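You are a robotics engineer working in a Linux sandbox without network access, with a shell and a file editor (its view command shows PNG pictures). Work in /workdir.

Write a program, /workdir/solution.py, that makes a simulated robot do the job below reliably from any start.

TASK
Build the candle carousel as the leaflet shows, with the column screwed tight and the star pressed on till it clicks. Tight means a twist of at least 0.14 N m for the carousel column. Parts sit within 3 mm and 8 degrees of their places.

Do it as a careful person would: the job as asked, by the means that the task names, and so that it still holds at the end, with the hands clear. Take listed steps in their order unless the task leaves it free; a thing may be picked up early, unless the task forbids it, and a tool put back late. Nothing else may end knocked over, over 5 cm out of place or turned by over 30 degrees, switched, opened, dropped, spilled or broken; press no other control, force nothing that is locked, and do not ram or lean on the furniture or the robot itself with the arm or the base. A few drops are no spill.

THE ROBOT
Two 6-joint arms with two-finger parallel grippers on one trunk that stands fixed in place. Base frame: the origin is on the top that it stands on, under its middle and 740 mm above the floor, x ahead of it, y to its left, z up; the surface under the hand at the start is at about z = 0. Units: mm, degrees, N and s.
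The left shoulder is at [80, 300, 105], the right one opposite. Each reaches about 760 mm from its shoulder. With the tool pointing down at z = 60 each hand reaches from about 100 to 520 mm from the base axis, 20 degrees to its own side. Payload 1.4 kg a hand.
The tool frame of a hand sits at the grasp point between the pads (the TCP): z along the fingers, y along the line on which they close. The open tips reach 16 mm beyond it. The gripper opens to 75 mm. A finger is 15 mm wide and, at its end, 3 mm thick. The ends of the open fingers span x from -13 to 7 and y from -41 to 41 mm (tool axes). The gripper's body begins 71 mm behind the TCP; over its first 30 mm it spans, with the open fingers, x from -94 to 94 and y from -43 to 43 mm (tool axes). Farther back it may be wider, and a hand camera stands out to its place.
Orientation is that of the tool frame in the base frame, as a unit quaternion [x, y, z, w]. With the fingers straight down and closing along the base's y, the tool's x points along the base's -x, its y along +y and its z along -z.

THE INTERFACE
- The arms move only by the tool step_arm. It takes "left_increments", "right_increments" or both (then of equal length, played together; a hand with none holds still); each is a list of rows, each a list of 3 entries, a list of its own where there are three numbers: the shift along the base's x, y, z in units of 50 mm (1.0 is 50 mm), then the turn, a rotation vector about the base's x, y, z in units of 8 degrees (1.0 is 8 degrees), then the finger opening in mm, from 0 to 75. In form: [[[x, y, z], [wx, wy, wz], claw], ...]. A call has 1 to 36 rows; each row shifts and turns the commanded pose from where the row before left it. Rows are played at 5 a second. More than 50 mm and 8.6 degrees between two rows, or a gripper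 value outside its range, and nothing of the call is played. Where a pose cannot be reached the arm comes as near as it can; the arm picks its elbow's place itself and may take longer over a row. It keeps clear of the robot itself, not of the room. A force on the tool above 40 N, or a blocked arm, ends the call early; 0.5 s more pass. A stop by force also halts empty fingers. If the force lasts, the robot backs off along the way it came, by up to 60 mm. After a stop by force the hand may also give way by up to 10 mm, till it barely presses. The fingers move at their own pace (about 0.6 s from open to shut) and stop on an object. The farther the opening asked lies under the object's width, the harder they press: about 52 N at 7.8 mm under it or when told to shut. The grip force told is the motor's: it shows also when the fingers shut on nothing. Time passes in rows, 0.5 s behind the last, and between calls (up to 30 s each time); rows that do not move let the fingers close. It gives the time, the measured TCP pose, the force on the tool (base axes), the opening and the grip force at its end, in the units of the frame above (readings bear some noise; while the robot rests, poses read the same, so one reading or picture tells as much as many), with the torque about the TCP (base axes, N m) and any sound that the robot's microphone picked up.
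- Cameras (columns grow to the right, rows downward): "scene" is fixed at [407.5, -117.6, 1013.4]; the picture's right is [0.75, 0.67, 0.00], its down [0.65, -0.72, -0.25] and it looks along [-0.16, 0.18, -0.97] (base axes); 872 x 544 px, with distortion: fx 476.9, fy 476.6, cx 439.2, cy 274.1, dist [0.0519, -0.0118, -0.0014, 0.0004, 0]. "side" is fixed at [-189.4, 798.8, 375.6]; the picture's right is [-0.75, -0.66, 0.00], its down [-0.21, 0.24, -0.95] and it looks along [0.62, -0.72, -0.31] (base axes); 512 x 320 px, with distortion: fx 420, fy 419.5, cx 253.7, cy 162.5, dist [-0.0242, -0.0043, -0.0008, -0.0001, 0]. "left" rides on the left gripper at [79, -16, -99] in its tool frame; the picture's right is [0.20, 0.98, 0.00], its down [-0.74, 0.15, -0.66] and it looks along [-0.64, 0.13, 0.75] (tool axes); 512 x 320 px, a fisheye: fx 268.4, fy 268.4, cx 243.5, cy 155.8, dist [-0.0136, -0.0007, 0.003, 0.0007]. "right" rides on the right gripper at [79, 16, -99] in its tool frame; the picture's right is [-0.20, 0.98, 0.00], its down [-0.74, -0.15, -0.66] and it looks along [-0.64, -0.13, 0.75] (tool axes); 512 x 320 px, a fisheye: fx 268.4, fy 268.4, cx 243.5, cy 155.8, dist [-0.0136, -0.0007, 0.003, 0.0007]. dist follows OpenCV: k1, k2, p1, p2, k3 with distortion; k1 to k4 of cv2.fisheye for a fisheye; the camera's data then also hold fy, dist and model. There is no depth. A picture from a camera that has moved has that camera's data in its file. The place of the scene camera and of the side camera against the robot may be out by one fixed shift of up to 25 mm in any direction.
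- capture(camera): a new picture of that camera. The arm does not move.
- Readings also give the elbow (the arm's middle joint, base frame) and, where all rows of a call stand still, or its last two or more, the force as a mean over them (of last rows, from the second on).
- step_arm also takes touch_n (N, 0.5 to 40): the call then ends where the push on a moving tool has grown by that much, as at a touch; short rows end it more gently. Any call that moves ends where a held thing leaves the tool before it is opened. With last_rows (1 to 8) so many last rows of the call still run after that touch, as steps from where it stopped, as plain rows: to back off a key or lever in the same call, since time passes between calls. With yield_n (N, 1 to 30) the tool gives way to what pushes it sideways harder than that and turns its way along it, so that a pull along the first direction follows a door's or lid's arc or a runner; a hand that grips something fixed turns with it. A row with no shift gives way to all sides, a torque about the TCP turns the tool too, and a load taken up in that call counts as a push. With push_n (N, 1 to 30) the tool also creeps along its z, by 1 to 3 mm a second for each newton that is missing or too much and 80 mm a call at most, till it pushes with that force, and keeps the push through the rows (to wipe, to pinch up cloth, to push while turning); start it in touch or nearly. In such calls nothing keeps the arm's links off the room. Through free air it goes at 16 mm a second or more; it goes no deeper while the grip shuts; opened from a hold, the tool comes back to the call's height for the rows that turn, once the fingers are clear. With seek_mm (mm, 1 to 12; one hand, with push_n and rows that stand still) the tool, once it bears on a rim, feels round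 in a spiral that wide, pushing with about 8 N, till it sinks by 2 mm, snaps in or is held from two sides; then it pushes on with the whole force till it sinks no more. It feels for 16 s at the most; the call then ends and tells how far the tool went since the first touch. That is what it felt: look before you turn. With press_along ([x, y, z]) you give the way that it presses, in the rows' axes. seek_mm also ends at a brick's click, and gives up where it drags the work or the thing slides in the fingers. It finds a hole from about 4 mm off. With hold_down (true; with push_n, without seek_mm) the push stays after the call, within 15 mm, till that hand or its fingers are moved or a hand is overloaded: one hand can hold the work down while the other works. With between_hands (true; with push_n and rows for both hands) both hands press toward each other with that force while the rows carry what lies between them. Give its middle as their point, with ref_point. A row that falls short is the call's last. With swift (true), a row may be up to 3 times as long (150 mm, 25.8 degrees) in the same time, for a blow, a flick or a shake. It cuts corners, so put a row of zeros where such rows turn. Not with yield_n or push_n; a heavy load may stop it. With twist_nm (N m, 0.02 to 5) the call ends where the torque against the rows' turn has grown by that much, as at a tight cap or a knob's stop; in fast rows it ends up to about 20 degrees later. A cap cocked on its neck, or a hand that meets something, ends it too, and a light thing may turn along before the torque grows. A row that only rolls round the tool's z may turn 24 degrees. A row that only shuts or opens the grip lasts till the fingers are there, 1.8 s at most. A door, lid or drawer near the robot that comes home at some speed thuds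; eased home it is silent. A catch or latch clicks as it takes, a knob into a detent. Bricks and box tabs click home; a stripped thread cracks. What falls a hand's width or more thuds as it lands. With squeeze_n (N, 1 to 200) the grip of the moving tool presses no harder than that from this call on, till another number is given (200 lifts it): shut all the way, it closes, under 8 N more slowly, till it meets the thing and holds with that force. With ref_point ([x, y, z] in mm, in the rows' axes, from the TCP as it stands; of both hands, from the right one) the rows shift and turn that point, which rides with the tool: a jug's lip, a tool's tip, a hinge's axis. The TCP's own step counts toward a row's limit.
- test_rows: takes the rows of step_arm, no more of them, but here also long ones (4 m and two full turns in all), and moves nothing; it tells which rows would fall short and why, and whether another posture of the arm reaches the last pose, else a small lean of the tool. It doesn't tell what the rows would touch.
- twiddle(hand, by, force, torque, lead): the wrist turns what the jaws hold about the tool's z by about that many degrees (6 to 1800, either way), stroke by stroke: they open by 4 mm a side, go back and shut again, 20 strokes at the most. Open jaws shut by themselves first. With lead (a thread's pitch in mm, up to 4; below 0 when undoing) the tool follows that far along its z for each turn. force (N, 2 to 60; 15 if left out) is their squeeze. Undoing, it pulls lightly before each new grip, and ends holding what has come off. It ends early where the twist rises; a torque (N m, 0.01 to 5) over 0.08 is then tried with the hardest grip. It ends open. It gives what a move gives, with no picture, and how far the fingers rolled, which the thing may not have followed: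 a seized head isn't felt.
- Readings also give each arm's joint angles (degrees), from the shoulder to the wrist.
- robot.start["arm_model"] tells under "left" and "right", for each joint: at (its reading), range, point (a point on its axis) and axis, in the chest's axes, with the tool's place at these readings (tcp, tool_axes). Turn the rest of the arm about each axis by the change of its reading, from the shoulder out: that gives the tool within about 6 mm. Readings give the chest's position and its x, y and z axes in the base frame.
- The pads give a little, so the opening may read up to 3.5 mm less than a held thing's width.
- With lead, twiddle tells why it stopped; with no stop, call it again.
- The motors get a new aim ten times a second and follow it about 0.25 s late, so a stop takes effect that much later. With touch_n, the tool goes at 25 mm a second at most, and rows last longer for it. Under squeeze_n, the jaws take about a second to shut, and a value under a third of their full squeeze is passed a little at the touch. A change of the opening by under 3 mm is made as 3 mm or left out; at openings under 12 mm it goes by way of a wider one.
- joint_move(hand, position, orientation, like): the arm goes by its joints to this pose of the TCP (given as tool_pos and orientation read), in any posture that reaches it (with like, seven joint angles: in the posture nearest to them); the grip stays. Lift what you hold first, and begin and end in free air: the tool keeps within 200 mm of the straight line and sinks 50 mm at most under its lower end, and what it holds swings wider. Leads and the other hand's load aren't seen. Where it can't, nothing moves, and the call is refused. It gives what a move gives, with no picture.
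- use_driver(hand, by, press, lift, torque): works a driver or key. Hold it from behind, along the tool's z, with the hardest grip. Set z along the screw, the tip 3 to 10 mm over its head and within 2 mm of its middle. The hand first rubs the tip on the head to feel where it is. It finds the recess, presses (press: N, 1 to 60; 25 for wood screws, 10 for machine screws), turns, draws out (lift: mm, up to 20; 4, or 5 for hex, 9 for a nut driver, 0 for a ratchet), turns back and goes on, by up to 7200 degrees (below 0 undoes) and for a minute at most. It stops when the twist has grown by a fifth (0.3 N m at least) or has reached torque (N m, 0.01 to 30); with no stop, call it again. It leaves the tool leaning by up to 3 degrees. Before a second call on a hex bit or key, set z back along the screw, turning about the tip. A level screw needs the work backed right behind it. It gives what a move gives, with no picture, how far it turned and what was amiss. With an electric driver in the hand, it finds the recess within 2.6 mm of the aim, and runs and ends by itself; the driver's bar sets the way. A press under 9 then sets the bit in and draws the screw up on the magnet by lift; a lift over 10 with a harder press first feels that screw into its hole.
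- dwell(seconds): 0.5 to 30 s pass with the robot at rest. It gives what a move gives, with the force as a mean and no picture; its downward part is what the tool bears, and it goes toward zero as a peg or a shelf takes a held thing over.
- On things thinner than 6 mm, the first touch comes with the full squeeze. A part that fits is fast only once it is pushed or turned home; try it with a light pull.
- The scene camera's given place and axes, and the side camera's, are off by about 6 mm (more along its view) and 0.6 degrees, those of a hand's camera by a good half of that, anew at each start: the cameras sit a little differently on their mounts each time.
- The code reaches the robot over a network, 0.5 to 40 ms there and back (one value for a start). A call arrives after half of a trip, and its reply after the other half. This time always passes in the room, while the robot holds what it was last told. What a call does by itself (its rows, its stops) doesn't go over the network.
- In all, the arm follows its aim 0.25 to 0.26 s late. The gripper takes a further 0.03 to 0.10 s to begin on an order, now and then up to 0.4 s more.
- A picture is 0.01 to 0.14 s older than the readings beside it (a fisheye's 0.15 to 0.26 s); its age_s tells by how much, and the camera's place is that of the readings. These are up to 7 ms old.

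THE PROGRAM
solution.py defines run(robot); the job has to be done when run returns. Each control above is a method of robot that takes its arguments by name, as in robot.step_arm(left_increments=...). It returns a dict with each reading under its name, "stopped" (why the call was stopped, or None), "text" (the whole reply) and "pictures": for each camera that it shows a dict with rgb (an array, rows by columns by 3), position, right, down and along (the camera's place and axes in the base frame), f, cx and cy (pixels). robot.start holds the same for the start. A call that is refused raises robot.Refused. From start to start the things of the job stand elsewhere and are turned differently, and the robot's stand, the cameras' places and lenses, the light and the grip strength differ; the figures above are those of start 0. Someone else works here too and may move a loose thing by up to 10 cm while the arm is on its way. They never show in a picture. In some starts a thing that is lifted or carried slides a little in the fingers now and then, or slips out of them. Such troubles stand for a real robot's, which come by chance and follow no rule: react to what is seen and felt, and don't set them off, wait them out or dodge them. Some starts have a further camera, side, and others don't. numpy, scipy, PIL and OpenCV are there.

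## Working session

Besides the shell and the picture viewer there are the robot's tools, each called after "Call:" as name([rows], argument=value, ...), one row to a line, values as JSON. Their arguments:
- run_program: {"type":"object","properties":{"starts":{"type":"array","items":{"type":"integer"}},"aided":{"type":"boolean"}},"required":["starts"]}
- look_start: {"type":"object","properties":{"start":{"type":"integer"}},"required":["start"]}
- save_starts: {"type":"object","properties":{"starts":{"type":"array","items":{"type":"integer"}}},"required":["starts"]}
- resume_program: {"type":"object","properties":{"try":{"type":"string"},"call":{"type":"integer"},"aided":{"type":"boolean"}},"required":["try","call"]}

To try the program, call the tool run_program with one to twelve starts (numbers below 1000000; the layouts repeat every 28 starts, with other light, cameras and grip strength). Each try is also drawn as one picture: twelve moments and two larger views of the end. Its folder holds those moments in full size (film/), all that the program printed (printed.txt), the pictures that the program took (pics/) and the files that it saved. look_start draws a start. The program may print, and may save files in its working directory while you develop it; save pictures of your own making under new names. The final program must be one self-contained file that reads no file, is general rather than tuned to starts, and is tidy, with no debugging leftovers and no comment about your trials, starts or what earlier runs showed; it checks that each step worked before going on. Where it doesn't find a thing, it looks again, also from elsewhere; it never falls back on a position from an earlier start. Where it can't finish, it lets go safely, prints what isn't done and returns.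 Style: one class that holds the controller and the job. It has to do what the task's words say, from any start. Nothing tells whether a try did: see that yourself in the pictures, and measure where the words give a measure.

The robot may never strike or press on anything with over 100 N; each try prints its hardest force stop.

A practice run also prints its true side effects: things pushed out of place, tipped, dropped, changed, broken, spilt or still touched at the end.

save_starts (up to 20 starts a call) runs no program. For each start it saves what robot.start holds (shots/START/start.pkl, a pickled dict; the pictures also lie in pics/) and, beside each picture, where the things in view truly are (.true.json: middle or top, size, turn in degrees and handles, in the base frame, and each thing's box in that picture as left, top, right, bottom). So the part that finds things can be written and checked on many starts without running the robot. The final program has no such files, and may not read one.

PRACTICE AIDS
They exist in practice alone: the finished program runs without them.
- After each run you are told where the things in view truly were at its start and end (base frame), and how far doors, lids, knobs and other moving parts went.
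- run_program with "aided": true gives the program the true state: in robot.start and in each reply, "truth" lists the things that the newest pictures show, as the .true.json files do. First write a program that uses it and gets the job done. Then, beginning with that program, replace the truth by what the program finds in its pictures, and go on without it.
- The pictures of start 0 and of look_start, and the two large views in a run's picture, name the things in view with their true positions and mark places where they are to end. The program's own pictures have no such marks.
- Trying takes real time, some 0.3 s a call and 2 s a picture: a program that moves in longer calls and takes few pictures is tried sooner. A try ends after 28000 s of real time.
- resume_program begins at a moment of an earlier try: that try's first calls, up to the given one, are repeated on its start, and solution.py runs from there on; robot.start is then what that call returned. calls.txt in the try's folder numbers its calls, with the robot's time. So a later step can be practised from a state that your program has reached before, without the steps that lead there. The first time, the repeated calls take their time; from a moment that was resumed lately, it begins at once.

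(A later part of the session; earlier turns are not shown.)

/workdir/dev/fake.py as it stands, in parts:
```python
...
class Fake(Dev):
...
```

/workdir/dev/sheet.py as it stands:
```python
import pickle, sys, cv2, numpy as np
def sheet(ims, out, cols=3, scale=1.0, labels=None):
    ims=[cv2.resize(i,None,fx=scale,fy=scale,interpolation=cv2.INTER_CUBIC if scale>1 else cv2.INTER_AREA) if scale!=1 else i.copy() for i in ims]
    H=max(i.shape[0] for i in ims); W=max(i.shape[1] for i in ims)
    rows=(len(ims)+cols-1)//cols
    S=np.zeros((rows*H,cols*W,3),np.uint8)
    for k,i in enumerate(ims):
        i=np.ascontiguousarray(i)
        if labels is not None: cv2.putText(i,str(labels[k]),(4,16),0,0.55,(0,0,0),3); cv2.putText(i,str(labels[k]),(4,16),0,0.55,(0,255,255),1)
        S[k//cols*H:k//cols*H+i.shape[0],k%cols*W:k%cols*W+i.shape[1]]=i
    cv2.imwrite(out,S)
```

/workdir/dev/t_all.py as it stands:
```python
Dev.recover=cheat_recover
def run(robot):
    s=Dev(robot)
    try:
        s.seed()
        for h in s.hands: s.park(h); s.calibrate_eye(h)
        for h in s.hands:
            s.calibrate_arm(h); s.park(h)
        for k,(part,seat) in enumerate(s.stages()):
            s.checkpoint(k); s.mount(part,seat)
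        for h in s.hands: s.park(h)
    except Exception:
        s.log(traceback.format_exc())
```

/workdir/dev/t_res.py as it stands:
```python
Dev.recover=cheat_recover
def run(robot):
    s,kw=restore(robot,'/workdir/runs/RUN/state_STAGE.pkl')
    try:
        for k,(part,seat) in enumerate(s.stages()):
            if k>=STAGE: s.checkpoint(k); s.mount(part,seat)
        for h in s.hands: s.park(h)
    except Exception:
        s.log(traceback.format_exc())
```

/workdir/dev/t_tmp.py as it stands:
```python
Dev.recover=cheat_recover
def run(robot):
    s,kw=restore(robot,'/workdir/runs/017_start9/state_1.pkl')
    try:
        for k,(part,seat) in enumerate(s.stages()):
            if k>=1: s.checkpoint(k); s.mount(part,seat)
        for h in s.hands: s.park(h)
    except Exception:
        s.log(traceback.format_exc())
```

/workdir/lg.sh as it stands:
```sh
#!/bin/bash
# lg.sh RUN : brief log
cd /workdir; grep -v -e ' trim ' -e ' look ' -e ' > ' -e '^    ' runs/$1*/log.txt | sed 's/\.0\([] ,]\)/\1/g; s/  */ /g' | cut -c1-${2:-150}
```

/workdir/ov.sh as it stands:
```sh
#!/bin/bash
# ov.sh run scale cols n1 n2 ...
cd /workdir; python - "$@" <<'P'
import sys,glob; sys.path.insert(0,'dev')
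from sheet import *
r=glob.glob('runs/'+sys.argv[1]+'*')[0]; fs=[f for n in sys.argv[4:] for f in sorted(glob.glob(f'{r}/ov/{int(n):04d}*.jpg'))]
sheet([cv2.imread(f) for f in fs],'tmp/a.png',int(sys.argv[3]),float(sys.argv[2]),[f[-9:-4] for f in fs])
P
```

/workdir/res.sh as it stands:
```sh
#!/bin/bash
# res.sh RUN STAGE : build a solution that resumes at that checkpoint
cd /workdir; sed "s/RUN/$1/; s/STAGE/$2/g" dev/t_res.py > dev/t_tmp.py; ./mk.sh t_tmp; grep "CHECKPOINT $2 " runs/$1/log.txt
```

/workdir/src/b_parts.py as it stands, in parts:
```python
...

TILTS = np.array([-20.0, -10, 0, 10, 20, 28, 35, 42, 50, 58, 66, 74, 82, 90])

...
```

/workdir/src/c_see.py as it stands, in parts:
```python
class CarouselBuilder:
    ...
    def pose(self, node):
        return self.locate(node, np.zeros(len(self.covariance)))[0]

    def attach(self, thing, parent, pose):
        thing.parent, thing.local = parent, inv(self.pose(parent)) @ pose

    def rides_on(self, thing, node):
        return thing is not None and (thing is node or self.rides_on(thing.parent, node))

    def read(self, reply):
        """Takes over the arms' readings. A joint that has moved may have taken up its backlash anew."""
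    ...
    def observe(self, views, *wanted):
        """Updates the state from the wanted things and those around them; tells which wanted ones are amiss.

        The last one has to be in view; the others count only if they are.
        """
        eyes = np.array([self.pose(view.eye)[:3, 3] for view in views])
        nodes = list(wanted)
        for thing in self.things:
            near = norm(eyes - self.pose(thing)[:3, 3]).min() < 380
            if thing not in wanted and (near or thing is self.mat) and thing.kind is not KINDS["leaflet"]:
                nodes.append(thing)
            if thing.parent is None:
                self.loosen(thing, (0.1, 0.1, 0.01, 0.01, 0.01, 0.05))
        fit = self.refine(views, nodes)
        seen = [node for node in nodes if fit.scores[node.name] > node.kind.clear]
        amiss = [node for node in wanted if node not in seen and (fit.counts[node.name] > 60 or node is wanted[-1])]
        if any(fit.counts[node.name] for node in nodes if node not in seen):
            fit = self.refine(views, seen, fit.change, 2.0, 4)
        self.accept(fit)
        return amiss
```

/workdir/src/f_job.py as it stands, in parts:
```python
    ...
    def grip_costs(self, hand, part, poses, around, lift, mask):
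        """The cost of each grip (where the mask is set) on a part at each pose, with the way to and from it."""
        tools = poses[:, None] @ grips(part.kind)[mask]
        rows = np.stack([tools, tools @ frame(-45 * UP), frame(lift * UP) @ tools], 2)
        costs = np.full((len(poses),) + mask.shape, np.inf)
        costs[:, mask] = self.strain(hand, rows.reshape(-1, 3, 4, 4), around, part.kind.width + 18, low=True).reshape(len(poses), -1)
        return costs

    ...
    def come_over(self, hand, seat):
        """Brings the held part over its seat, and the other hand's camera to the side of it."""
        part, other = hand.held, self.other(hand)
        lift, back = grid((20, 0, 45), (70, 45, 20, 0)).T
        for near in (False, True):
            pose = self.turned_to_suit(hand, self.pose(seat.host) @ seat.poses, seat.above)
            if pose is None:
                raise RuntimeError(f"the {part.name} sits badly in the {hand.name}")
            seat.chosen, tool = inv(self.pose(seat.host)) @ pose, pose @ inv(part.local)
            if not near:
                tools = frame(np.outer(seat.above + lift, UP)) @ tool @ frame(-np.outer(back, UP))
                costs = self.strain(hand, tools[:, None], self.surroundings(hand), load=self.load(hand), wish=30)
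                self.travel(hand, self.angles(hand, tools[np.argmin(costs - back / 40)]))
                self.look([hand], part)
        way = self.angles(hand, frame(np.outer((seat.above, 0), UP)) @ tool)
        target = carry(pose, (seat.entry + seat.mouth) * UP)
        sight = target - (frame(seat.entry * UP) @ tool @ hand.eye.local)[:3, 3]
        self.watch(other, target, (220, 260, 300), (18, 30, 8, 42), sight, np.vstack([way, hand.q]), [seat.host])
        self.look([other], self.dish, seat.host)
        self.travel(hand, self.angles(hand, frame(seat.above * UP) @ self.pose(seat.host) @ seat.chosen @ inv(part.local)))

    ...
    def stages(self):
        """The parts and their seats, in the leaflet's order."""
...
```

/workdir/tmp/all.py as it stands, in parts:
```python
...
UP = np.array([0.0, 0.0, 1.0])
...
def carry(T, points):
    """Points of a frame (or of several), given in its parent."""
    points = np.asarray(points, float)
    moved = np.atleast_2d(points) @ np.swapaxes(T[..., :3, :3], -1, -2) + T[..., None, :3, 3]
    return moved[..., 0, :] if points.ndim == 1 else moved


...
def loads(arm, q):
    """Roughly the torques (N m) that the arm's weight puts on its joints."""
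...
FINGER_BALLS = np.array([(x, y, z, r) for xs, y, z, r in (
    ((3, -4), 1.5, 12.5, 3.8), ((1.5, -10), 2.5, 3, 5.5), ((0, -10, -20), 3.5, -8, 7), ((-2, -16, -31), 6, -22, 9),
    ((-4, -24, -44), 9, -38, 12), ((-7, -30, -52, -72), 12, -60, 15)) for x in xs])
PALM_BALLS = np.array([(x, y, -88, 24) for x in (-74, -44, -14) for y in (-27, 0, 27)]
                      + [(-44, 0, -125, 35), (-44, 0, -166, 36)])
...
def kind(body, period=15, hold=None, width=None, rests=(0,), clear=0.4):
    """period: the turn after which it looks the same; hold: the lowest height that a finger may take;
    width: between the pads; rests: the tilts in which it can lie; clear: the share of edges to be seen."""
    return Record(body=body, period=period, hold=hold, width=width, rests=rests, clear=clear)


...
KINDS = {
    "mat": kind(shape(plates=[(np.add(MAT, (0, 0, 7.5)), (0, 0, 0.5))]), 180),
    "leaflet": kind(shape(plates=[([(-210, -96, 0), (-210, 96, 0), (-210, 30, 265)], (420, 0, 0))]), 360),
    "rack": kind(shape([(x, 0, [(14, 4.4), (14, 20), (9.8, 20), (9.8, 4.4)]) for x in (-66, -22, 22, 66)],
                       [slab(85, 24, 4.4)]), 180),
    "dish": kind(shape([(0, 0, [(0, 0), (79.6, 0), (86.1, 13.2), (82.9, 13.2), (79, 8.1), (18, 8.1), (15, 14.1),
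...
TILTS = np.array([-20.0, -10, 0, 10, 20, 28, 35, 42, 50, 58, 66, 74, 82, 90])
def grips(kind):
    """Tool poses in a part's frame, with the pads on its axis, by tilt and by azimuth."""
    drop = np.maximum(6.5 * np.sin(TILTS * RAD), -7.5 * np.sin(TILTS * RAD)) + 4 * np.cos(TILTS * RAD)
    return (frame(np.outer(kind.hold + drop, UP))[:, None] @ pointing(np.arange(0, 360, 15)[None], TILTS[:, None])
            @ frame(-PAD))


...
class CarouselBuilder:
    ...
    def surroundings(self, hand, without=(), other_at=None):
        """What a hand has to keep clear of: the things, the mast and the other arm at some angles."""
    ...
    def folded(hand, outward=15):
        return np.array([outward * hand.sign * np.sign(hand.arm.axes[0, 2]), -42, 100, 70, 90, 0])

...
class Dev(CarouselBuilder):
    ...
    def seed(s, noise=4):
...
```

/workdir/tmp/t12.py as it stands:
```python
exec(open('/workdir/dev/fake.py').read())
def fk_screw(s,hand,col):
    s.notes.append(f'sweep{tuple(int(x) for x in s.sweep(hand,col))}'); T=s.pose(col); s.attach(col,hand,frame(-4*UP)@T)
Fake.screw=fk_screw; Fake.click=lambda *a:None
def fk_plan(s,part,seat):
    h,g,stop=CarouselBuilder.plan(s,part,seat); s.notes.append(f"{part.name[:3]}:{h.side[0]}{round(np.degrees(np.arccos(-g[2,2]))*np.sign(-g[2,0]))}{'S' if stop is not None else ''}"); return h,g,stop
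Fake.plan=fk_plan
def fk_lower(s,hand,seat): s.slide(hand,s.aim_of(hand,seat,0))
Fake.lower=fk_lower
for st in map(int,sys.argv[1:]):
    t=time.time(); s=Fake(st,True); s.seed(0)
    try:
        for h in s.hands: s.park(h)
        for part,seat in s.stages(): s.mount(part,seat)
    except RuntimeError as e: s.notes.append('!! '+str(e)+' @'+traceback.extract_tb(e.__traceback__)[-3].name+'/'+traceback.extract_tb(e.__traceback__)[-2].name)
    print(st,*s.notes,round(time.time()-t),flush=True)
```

```bash
cd /workdir; ./lg.sh 018 | tail -80
```

```text
 163 1 CHECKPOINT 1 call 163
 163 1 plan candle 4 right tilt 58 stop None
 173 2 grip candle 4 gap 14.3 pad in part [ 0. -0. 53.5]
 185 5 offset [-0.2 -0.2 22.6] tilt [-0.6 0.1] F [ 0.6 0.7 -0.9] 
 188 5 offset [-0. -0.1 9.7] tilt [-1.5 0.2] F [3.1 2.2 0.6] 
 188 5 offset [-0. -0.1 9.7] tilt [-1.5 0.2] F [3.1 2.2 0.6] 
 191 6 offset [-1.2 0.7 0.3] tilt [-0. -0.] F [-0.4 -0.9 -0.6] 
 195 7 offset [-0.9 0.6 -0.2] tilt [ 0.4 -0.1] F 
 195 7 CHECKPOINT 2 call 195
 195 7 plan candle 3 left tilt 10 stop None
 204 8 grip candle 3 gap 14 pad in part [ 0.3 1.1 51.9]
 216 11 offset [ 0.5 1. 22.4] tilt [-0.5 -0.2] F [-0.4 -0.6 -0.5] 
 219 11 offset [0.2 0.5 9.9] tilt [0.3 1.6] F [0.4 0.2 1. ] 
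 219 11 offset [0.2 0.5 9.9] tilt [0.3 1.6] F [0.4 0.2 1. ] 
 222 12 offset [ 0.1 0.5 -0.1] tilt [-0.3 -0. ] F [ 1.1 -0.2 1.7] 
 226 12 offset [ 0. 0.3 -0.3] tilt [-0.2 -0.1] F 
 226 12 CHECKPOINT 3 call 226
 226 13 plan candle 2 left tilt 10 stop None
 236 14 grip candle 2 gap 14.3 pad in part [ 0.7 -0.2 51. ]
 251 17 offset [-1.5 -0.7 23.5] tilt [0.8 0.3] F [ 2.8 -2.5 0.7] 
 254 18 offset [-1.2 0.1 10.2] tilt [-0.5 -0.4] F [-0.2 -1. -0.9] 
 254 18 offset [-1.2 0.1 10.2] tilt [-0.5 -0.4] F [-0.2 -1. -0.9] 
 257 19 offset [-1.6 0. -0.2] tilt [ 0.5 -0. ] F [ 1.3 -0.7 1.5] 
 261 20 offset [-1.6 0.2 -0.4] tilt [ 0.8 -0.3] F 
 261 20 CHECKPOINT 4 call 261
 261 20 plan candle left tilt 28 stop None
 270 22 grip candle gap 14 pad in part [ 0.3 -0.3 52.5]
 283 26 offset [-1.7 0.8 24.1] tilt [ 1.4 -0.8] F [-1.3 -0.3 -0.9] 
 286 27 offset [-0.3 0.4 9.3] tilt [-1.4 0.2] F [ 0.8 3.2 -1.2] 
 286 27 offset [-0.3 0.4 9.3] tilt [-1.4 0.2] F [ 0.8 3.2 -1.2] 
 289 27 offset [-0.4 1.1 0.3] tilt [-0. 0.1] F [-1.5 1.9 -0.4] 
 293 28 offset [-0.1 1. -0. ] tilt [ 0. -0.2] F 
 293 28 CHECKPOINT 5 call 293
 293 29 plan yoke left tilt 35 stop None
 296 29 CHEAT yoke [134, -11, 22] -154.0
 303 30 grip yoke gap 21.6 pad in part [-0.2 -0.3 12.4]
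 321 33 offset [-1.9 -3. 84. ] tilt [-0.4 -0.6] F [ 0.2 -0.3 0.2] [('yoke', [287, 153, 220], -89, 2)]
 324 34 offset [-0.3 -0.8 71.3] tilt [0.9 1.2] F [ 0.9 1. -0.3] [('yoke', [291, 150, 207], -89, 3)]
 324 34 offset [-0.3 -0.8 71.3] tilt [0.9 1.2] F [ 0.9 1. -0.3] [('yoke', [291, 150, 207], -89, 3)]
 327 34 offset [ 0.1 -0.2 47.6] tilt [ 0.1 -0.4] F [ 0.3 0.1 -1.1] [('yoke', [291, 150, 184], -90, 2)]
 330 35 offset [ 0.2 -0.3 23.3] tilt [ 0. -0.3] F [-0.3 -0.1 -0.5] [('yoke', [291, 150, 160], -90, 2)]
 333 36 offset [0.5 0.4 0.7] tilt [-0. -0.6] F [ 0. -1.1 3.1] [('yoke', [291, 150, 137], -90, 2)]
 337 37 !! RuntimeError('the column is not where it was')
 337 37 Traceback (most recent call last):
 File "solution.py", line 1445, in run
 File "solution.py", line 1398, in g
 File "solution.py", line 1302, in mount
 File "solution.py", line 1375, in look
 File "solution.py", line 957, in look
RuntimeError: the column is not where it was
```

```bash
cd /workdir && grep -e look runs/018_start9/log.txt | awk '$1>=295' | cut -c1-170 ; ./ov.sh 018 0.5 3 296 298 332 333 336 337
```

```text
 296    29    look yoke:0.14/337 dish:0.39/158 candle 2:0.09/10 sur 1 REGAIN [0.28 0.29 0.24 0.64 0.48 0.38 0.8  0.8 ]
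 298    30    look yoke:0.68/389 sur 6
 302    30    look yoke:0.64/407 sur 2
 305    30    look yoke:0.70/370 sur 3
 307    30    look yoke:0.53/369 candle 3:0.39/12 sur 3
 309    31    look column:0.24/114 mat:0.29/199 candle 3:0.21/23 yoke:0.31/187 sur 6 REGAIN [0.51 0.52 0.51 0.53 0.51]
 312    32    look column:0.41/224 yoke:0.57/527 wheel:0.28/181 sur 11
 315    32    look column:0.50/242 yoke:0.58/523 wheel:0.28/180 sur 6
 321    33    look column:0.64/240 yoke:0.57/516 wheel:0.31/180 sur 6
 324    34    look column:0.66/234 yoke:0.58/517 wheel:0.30/193 sur 4
 327    34    look column:0.58/268 yoke:0.60/505 wheel:0.30/188 sur 2
 330    35    look column:0.57/327 yoke:0.58/491 wheel:0.28/174 sur 2
 333    36    look column:0.44/317 yoke:0.55/455 wheel:0.25/166 sur 3
 337    37   look column:0.39/268 yoke:0.60/495 candle:0.23/6 wheel:0.27/173 sur 2 REGAIN [0.4  0.22 0.34]
    self.look(self.hands, seat.host, part)
  File "solution.py", line 1375, in look
    try: return super().look(hands,*wanted)
  File "solution.py", line 957, in look
```

View /workdir/tmp/a.png

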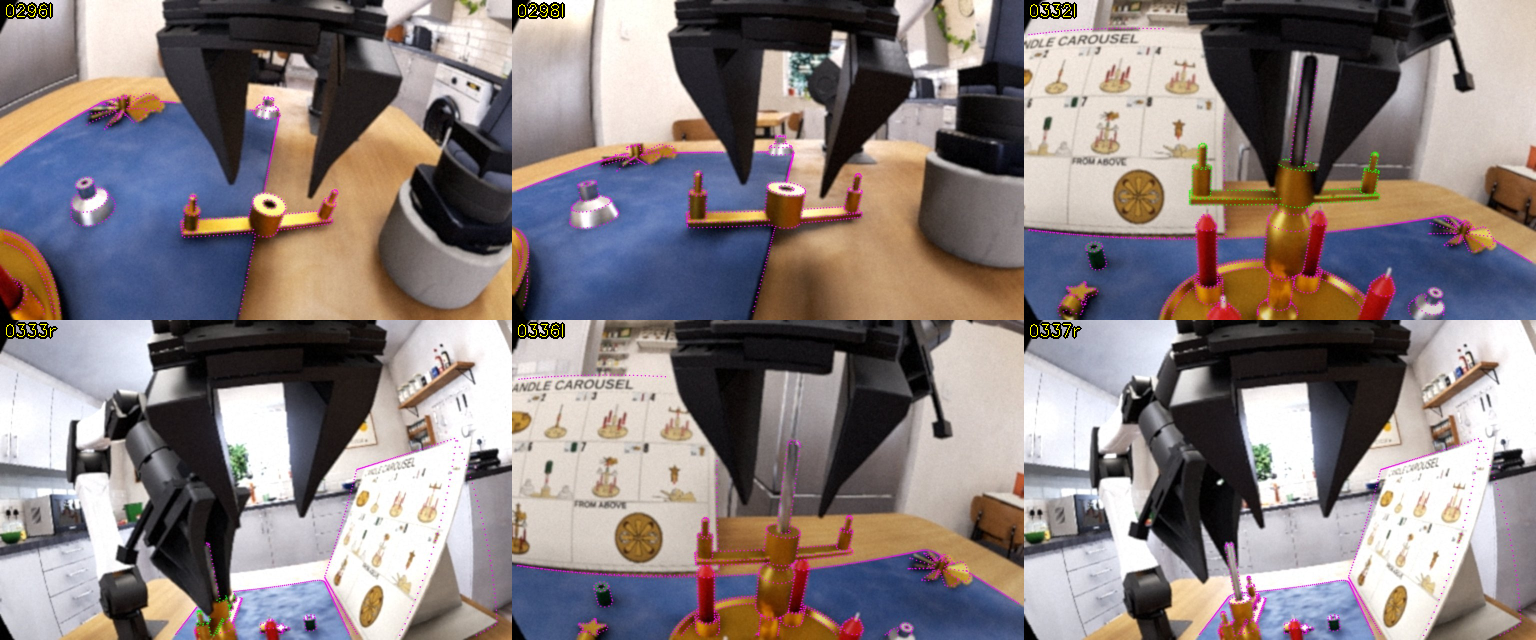

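```bash
cd /workdir
python - <<'E'
p='src/c_see.py'; s=open(p).read()
s=s.replace('''        seen = [node for node in nodes if fit.scores[node.name] > node.kind.clear]
''','''        built = [node.name for node in nodes if self.rides_on(node, self.dish) and node is not wanted[-1]]
        firm = sum((fit.scores[name] - 0.36) * fit.counts[name] for name in built) > 0
        seen = [node for node in nodes if fit.scores[node.name] > (0.2 if firm and node.name in built else node.kind.clear)]
''')
open(p,'w').write(s)
p='src/f_job.py'; s=open(p).read()
s=s.replace("target = carry(pose, (seat.entry + seat.mouth) * UP)","target = carry(pose, (max(seat.entry - 20, seat.entry / 2) + seat.mouth) * UP)")
open(p,'w').write(s)
E
cat > tmp/t13.py <<'E'
exec(open('/workdir/dev/fake.py').read())
def row(c): return ''.join('.' if not np.isfinite(x) else str(min(int(x),9)) for x in c)
for st in map(int,sys.argv[1:]):
    s=Fake(st,True); s.seed(0)
    for h in s.hands: h.q=s.folded(h); h.loads=loads(h.arm,h.q)
    for part,seat in s.stages():
        if part.kind is KINDS['star']: break
        s.attach(part,seat.host,s.pose(seat.host)@seat.poses[0])
    body=part.kind.body; finger = FINGER_BALLS + (0, part.kind.width / 2 + 9, 0, 0)
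    balls = np.vstack([finger, finger * (1, -1, 1, 1), PALM_BALLS])
    fitting = (cKDTree(body.skin).query(carry(grips(part.kind), balls[:, :3]))[0] - balls[:, 3]).min(-1) > 1.5
    hand=s.left; around=s.surroundings(hand,[part]); print(st,s.pose(part)[:3,3],s.pose(part)[:3,2],s.pose(s.dish)[:3,3])
    taking=s.grip_costs(hand,part,s.pose(part)[None],around,30,fitting)[0]; giving=s.grip_costs(hand,part,s.pose(seat.host)@seat.poses,around,seat.above,fitting)[0]
    stops=s.stops(part); onstop=s.grip_costs(hand,part,stops,around,30,fitting).min(0)
    for i in range(7,14): print(TILTS[i],row(np.where(fitting[i],0,np.inf)),row(taking[i]),row(giving[i]),row(onstop[i]),len(stops))
E
python tmp/t13.py 0 10 17; ./res.sh 018_start9 5
```

```text
0 [345.06 482.06  19.25] [-0.7  -0.7  -0.17] [316.  99.   8.]
42.0 0000.....0000000.....000 ........................ 3....................111 0000.....0000000.....000 70
50.0 0000.....0000000.....000 ........................ 3....................112 2000.....2222222.....222 70
58.0 0000.....0000000.....000 ........................ 3....................112 ........................ 70
66.0 000...0...00000...0...00 ........................ 3.................3...12 ..................1..... 70
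74.0 000000000000000000000000 ........................ 4.................321123 ..................1..... 70
82.0 000000000000000000000000 ........................ 5.................421123 ..................0..... 70
90.0 000000000000000000000000 ........................ ..................532224 ..................0..... 70
10 [417.59 166.16  19.25] [ 0.96  0.24 -0.17] [323. -18.   8.]
42.0 0000.....0000000.....000 ........................ 3....................111 0000.....0000100.....000 70
50.0 0000.....0000000.....000 ........................ 2....................111 0010.....2222332.....222 70
58.0 0000.....0000000.....000 ........................ 2....................112 ........................ 70
66.0 000...0...00000...0...00 ........................ 3.................2...12 ..................1..... 70
74.0 000000000000000000000000 ........................ 4................4321112 ..................0..... 70
82.0 000000000000000000000000 ........................ 4................5321123 ..................0..... 70
90.0 000000000000000000000000 ........................ 7.................321123 ..................0..... 70
17 [395.6  380.98  19.25] [-0.96  0.2  -0.17] [340.   0.   8.]
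42.0 0000.....0000000.....000 ........................ 2....................111 0000.....0000110.....000 70
50.0 0000.....0000000.....000 ........................ 2....................111 0000.....2222332.....222 70
58.0 0000.....0000000.....000 ........................ 2....................111 ........................ 70
66.0 000...0...00000...0...00 ........................ 3.................2...12 ..................1..... 70
74.0 000000000000000000000000 ........................ 3................4321112 ..................0..... 70
82.0 000000000000000000000000 ........................ 4................5321112 ..................0..... 70
90.0 000000000000000000000000 ........................ 4.................422123 ..................0..... 70
 293    28  CHECKPOINT 5 call 293
```

Call:
resume_program(try="018_start9", call=293, aided=true)

```text
start 9: the program ran to its end; ended at 674 s after 90 calls; force stops 0; side effects: chime bell1 is still touched; picture: runs/019_start9/film.png
truly, at the start (base frame, mm): carousel dish middle [290.0, 150.0, 21.0], turned -90.0 degrees; short red candle middle [220.0, 466.0, 51.0], turned -90.0 degrees; short red candle middle [220.0, 422.0, 51.0], turned -90.0 degrees; short red candle middle [220.0, 378.0, 51.0], turned -90.0 degrees; short red candle middle [220.0, 334.0, 51.0], turned -90.0 degrees; bell yoke middle [134.0, -11.0, 22.0], turned -154.0 degrees; chime bell middle [157.0, -238.0, 20.0], turned 51.0 degrees; chime bell middle [265.0, 8.0, 20.0], turned -30.0 degrees; carousel collar middle [384.0, 308.0, 19.0], turned -91.0 degrees; vane wheel middle [362.0, -192.0, 20.0], turned -164.0 degrees; carousel column middle [380.0, 5.0, 97.0], turned -90.0 degrees; top star middle [326.0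, 312.0, 15.0], turned 89.0 degrees; carousel leaflet middle [550.0, 377.0, 133.0], turned -89.0 degrees; blue prep board middle [290.0, 150.0, 4.0], turned -90.0 degrees; candle rack middle [220.0, 400.0, 18.0], turned -90.0 degrees
truly, at the end (base frame, mm): carousel dish middle [291.0, 151.0, 21.0], turned -90.0 degrees; short red candle middle [247.0, 195.0, 54.0], turned 166.0 degrees; short red candle middle [247.0, 107.0, 54.0], turned 104.0 degrees; short red candle middle [334.0, 195.0, 54.0], turned -94.0 degrees; short red candle middle [335.0, 107.0, 54.0], turned -106.0 degrees; bell yoke middle [291.0, 151.0, 138.0], turned -87.0 degrees; chime bell middle [293.0, 100.0, 139.0], turned 120.0 degrees; chime bell middle [260.0, 217.0, 239.0], turned -15.0 degrees; carousel collar middle [384.0, 308.0, 19.0], turned -91.0 degrees; vane wheel middle [362.0, -192.0, 20.0], turned -164.0 degrees; carousel column middle [291.0, 151.0, 111.0], turned -74.0 degrees; top star middle [326.0, 312.0, 15.0], turned 89.0 degrees; blue prep board middle [290.0, 150.0, 4.0], turned -90.0 degrees; candle rack middle [221.0, 402.0, 18.0], turned -90.0 degrees; carousel leaflet middle [550.0, 377.0, 133.0], turned -89.0 degrees
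```

```bash
cd /workdir; ./lg.sh 019 | tail -60
```

```text
 293 1 CHECKPOINT 5 call 293
 293 1 plan yoke left tilt 35 stop None
 296 2 CHEAT yoke [134, -11, 22] -154.0
 302 2 grip yoke gap 21.6 pad in part [ 0.4 0.7 14. ]
 314 4 offset [-1.6 -1.8 83.4] tilt [-0. -0.4] F [-0.6 -0.3 -0.5] [('yoke', [290, 152, 219], -91, 2)]
 317 5 offset [-0.4 0.3 67.7] tilt [1.3 1.6] F [-0.4 -0.6 0.4] [('yoke', [292, 151, 204], -91, 4)]
 317 5 offset [-0.4 0.3 67.7] tilt [1.3 1.6] F [-0.4 -0.6 0.4] [('yoke', [292, 151, 204], -91, 4)]
 320 6 offset [-0.1 -0.7 42.3] tilt [0.1 0.7] F [-0.4 -0.5 -1.3] [('yoke', [291, 151, 179], -90, 2)]
 323 6 offset [-0.6 -0.7 16. ] tilt [ 0. -0.2] F [-0.8 -1.4 -0.9] [('yoke', [291, 151, 152], -90, 1)]
 326 7 offset [ 0. -0.1 0.7] tilt [-0.3 -0.2] F [-2.3 -1.1 1.6] [('yoke', [291, 151, 137], -90, 1)]
 330 8 offset [0.1 0.2 0.4] tilt [-0.1 -0.4] F [('yoke', [291, 151, 137], -90, 0)]
 330 8 CHECKPOINT 6 call 330
 330 8 plan bell left tilt 50 stop None
 341 9 grip bell gap 13 pad in part [-1.3 -1.3 22.8]
 358 12 offset [ 1.6 0.6 17.9] tilt [ 0.4 -1. ] F [ 1.4 -2.7 3.2] [('bell', [290, 102, 156], 120, 1)]
 361 13 offset [-0.8 0.2 2.6] tilt [-0.9 -1.2] F [-0.2 -1.4 1.2] [('bell', [292, 100, 141], 120, 1)]
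 361 13 offset [-0.8 0.2 2.6] tilt [-0.9 -1.2] F [-0.2 -1.4 1.2] [('bell', [292, 100, 141], 120, 1)]
 364 14 offset [-1.4 -1. 0.8] tilt [1. 0.3] F [-0.8 0.2 0.9] [('bell', [293, 100, 139], 120, 1)]
 368 15 offset [-1.2 -1.3 0.6] tilt [-0.4 0.8] F [('bell', [293, 100, 139], 120, 4)]
 368 15 CHECKPOINT 7 call 368
 368 15 plan bell 2 left tilt 28 stop None
 377 16 grip bell 2 gap 13 pad in part [-0.6 0.2 21.9]
 383 18 !! RuntimeError('the yoke is not where it was')
 383 18 Traceback (most recent call last):
 File "solution.py", line 1447, in run
 File "solution.py", line 1400, in g
 File "solution.py", line 1294, in mount
 File "solution.py", line 1400, in g
 File "solution.py", line 1176, in come_over
 File "solution.py", line 1377, in look
 File "solution.py", line 959, in look
RuntimeError: the yoke is not where it was
```

```bash
cd /workdir && sed -i 's/^TILTS = np.array(\[-20.0,/TILTS = np.array([-90.0, -78, -66, -20,/' src/b_parts.py && grep -e look runs/019_start9/log.txt | awk '$1>=331' | cut -c1-170 ; ./ov.sh 019 0.5 3 357 358 367 368 381 383; timeout 300 python tmp/t12.py 0 10 17 | sed 's/.*whe/whe/'
```

```text
 333     9    look bell:0.67/132 wheel:0.32/203 sur 3
 335     9    look bell:0.64/151 wheel:0.35/175 sur 1
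 340     9    look bell:0.49/158 wheel:0.23/110 sur 1
 343    10    look bell:0.61/133 wheel:0.27/150 sur 2
 345    10    look bell:0.58/134 sur 1
 347    10    look dish:0.57/222 yoke:0.57/153 sur 2
 350    11    look yoke:0.61/522 bell:0.63/200 wheel:0.17/12 sur 10
 354    12    look yoke:0.60/475 bell:0.68/198 wheel:0.16/50 sur 6
 358    12    look yoke:0.60/469 bell:0.67/199 wheel:0.20/41 sur 2
 361    13    look yoke:0.61/397 bell:0.63/202 wheel:0.18/121 sur 3
 364    14    look yoke:0.39/367 bell:0.62/199 wheel:0.25/77 sur 2
 368    15   look yoke:0.33/334 bell:0.47/222 wheel:0.22/46 sur 3
 371    15    look bell 2:0.66/132 yoke:0.27/140 bell:0.26/130 sur 5
 373    16    look bell 2:0.65/148 yoke:0.19/116 bell:0.40/49 wheel:0.08/82 sur 5
 376    16    look bell 2:0.69/160 wheel:0.09/73 sur 2
 379    16    look bell 2:0.66/124 yoke:0.24/114 wheel:0.20/184 sur 2
 381    17    look bell 2:0.61/124 sur 1
 383    18    look dish:0.70/90 yoke:0.30/172 column:0.38/114 sur 6 REGAIN [0.41 0.41 0.4  0.78 0.79]
    self.look([other], self.dish, seat.host)
  File "solution.py", line 1377, in look
    try: return super().look(hands,*wanted)
  File "solution.py", line 959, in look
whe:r42 sta:l-66S sta:r90 10
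whe:r35 !! no grip brings the star to its place @fetch/fk_plan 11
whe:r35 sta:l-90S sta:l90 11
```

View /workdir/tmp/a.png

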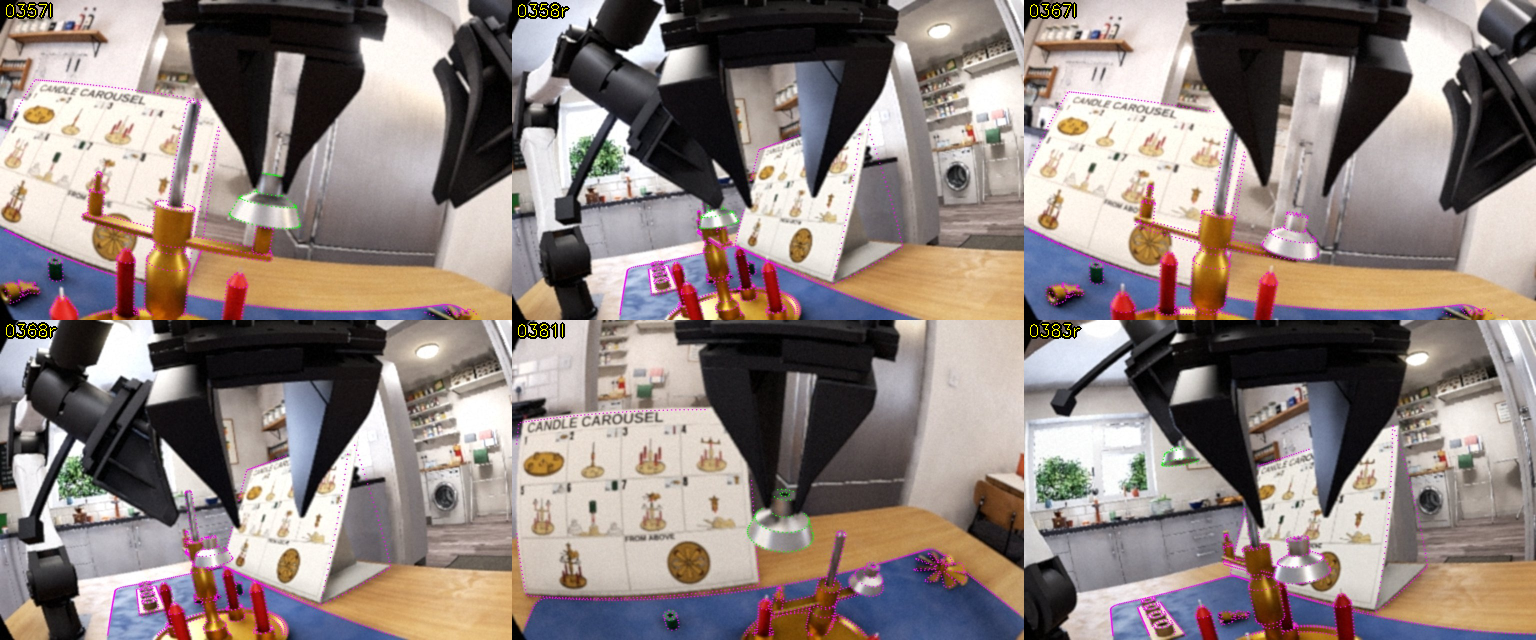

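```bash
cd /workdir; wc -l src/* dev/*; cat mk.sh res.sh lg.sh ov.sh
```

```text
    322 src/a_geometry.py
    114 src/b_parts.py
    241 src/c_see.py
    249 src/d_move.py
     62 src/e_find.py
    337 src/f_job.py
      0 dev/__pycache__
    116 dev/devhooks.py
     16 dev/e1.py
     44 dev/e2.py
     34 dev/e3.py
     35 dev/e4.py
     27 dev/e5.py
     24 dev/fake.py
     67 dev/fitfinger.py
     81 dev/fitshape.py
     72 dev/geo0.py
     38 dev/kin.py
     40 dev/lib0.py
     47 dev/lib1.py
     18 dev/plot.py
     11 dev/sheet.py
     13 dev/t_all.py
     15 dev/t_col.py
      9 dev/t_res.py
     43 dev/t_screw.py
      9 dev/t_tmp.py
    143 dev/vis0.py
   2227 total
#!/bin/bash
cd /workdir; cat src/[a-f]_*.py dev/devhooks.py dev/$1.py > solution.py; python -m py_compile solution.py
#!/bin/bash
# res.sh RUN STAGE : build a solution that resumes at that checkpoint
cd /workdir; sed "s/RUN/$1/; s/STAGE/$2/g" dev/t_res.py > dev/t_tmp.py; ./mk.sh t_tmp; grep "CHECKPOINT $2 " runs/$1/log.txt
#!/bin/bash
# lg.sh RUN : brief log
cd /workdir; grep -v -e ' trim ' -e ' look ' -e ' > ' -e '^    ' runs/$1*/log.txt | sed 's/\.0\([] ,]\)/\1/g; s/  */ /g' | cut -c1-${2:-150}
#!/bin/bash
# ov.sh run scale cols n1 n2 ...
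cd /workdir; python - "$@" <<'P'
import sys,glob; sys.path.insert(0,'dev')
from sheet import *
r=glob.glob('runs/'+sys.argv[1]+'*')[0]; fs=[f for n in sys.argv[4:] for f in sorted(glob.glob(f'{r}/ov/{int(n):04d}*.jpg'))]
sheet([cv2.imread(f) for f in fs],'tmp/a.png',int(sys.argv[3]),float(sys.argv[2]),[f[-9:-4] for f in fs])
Pwc: dev/__pycache__: Is a directory
```

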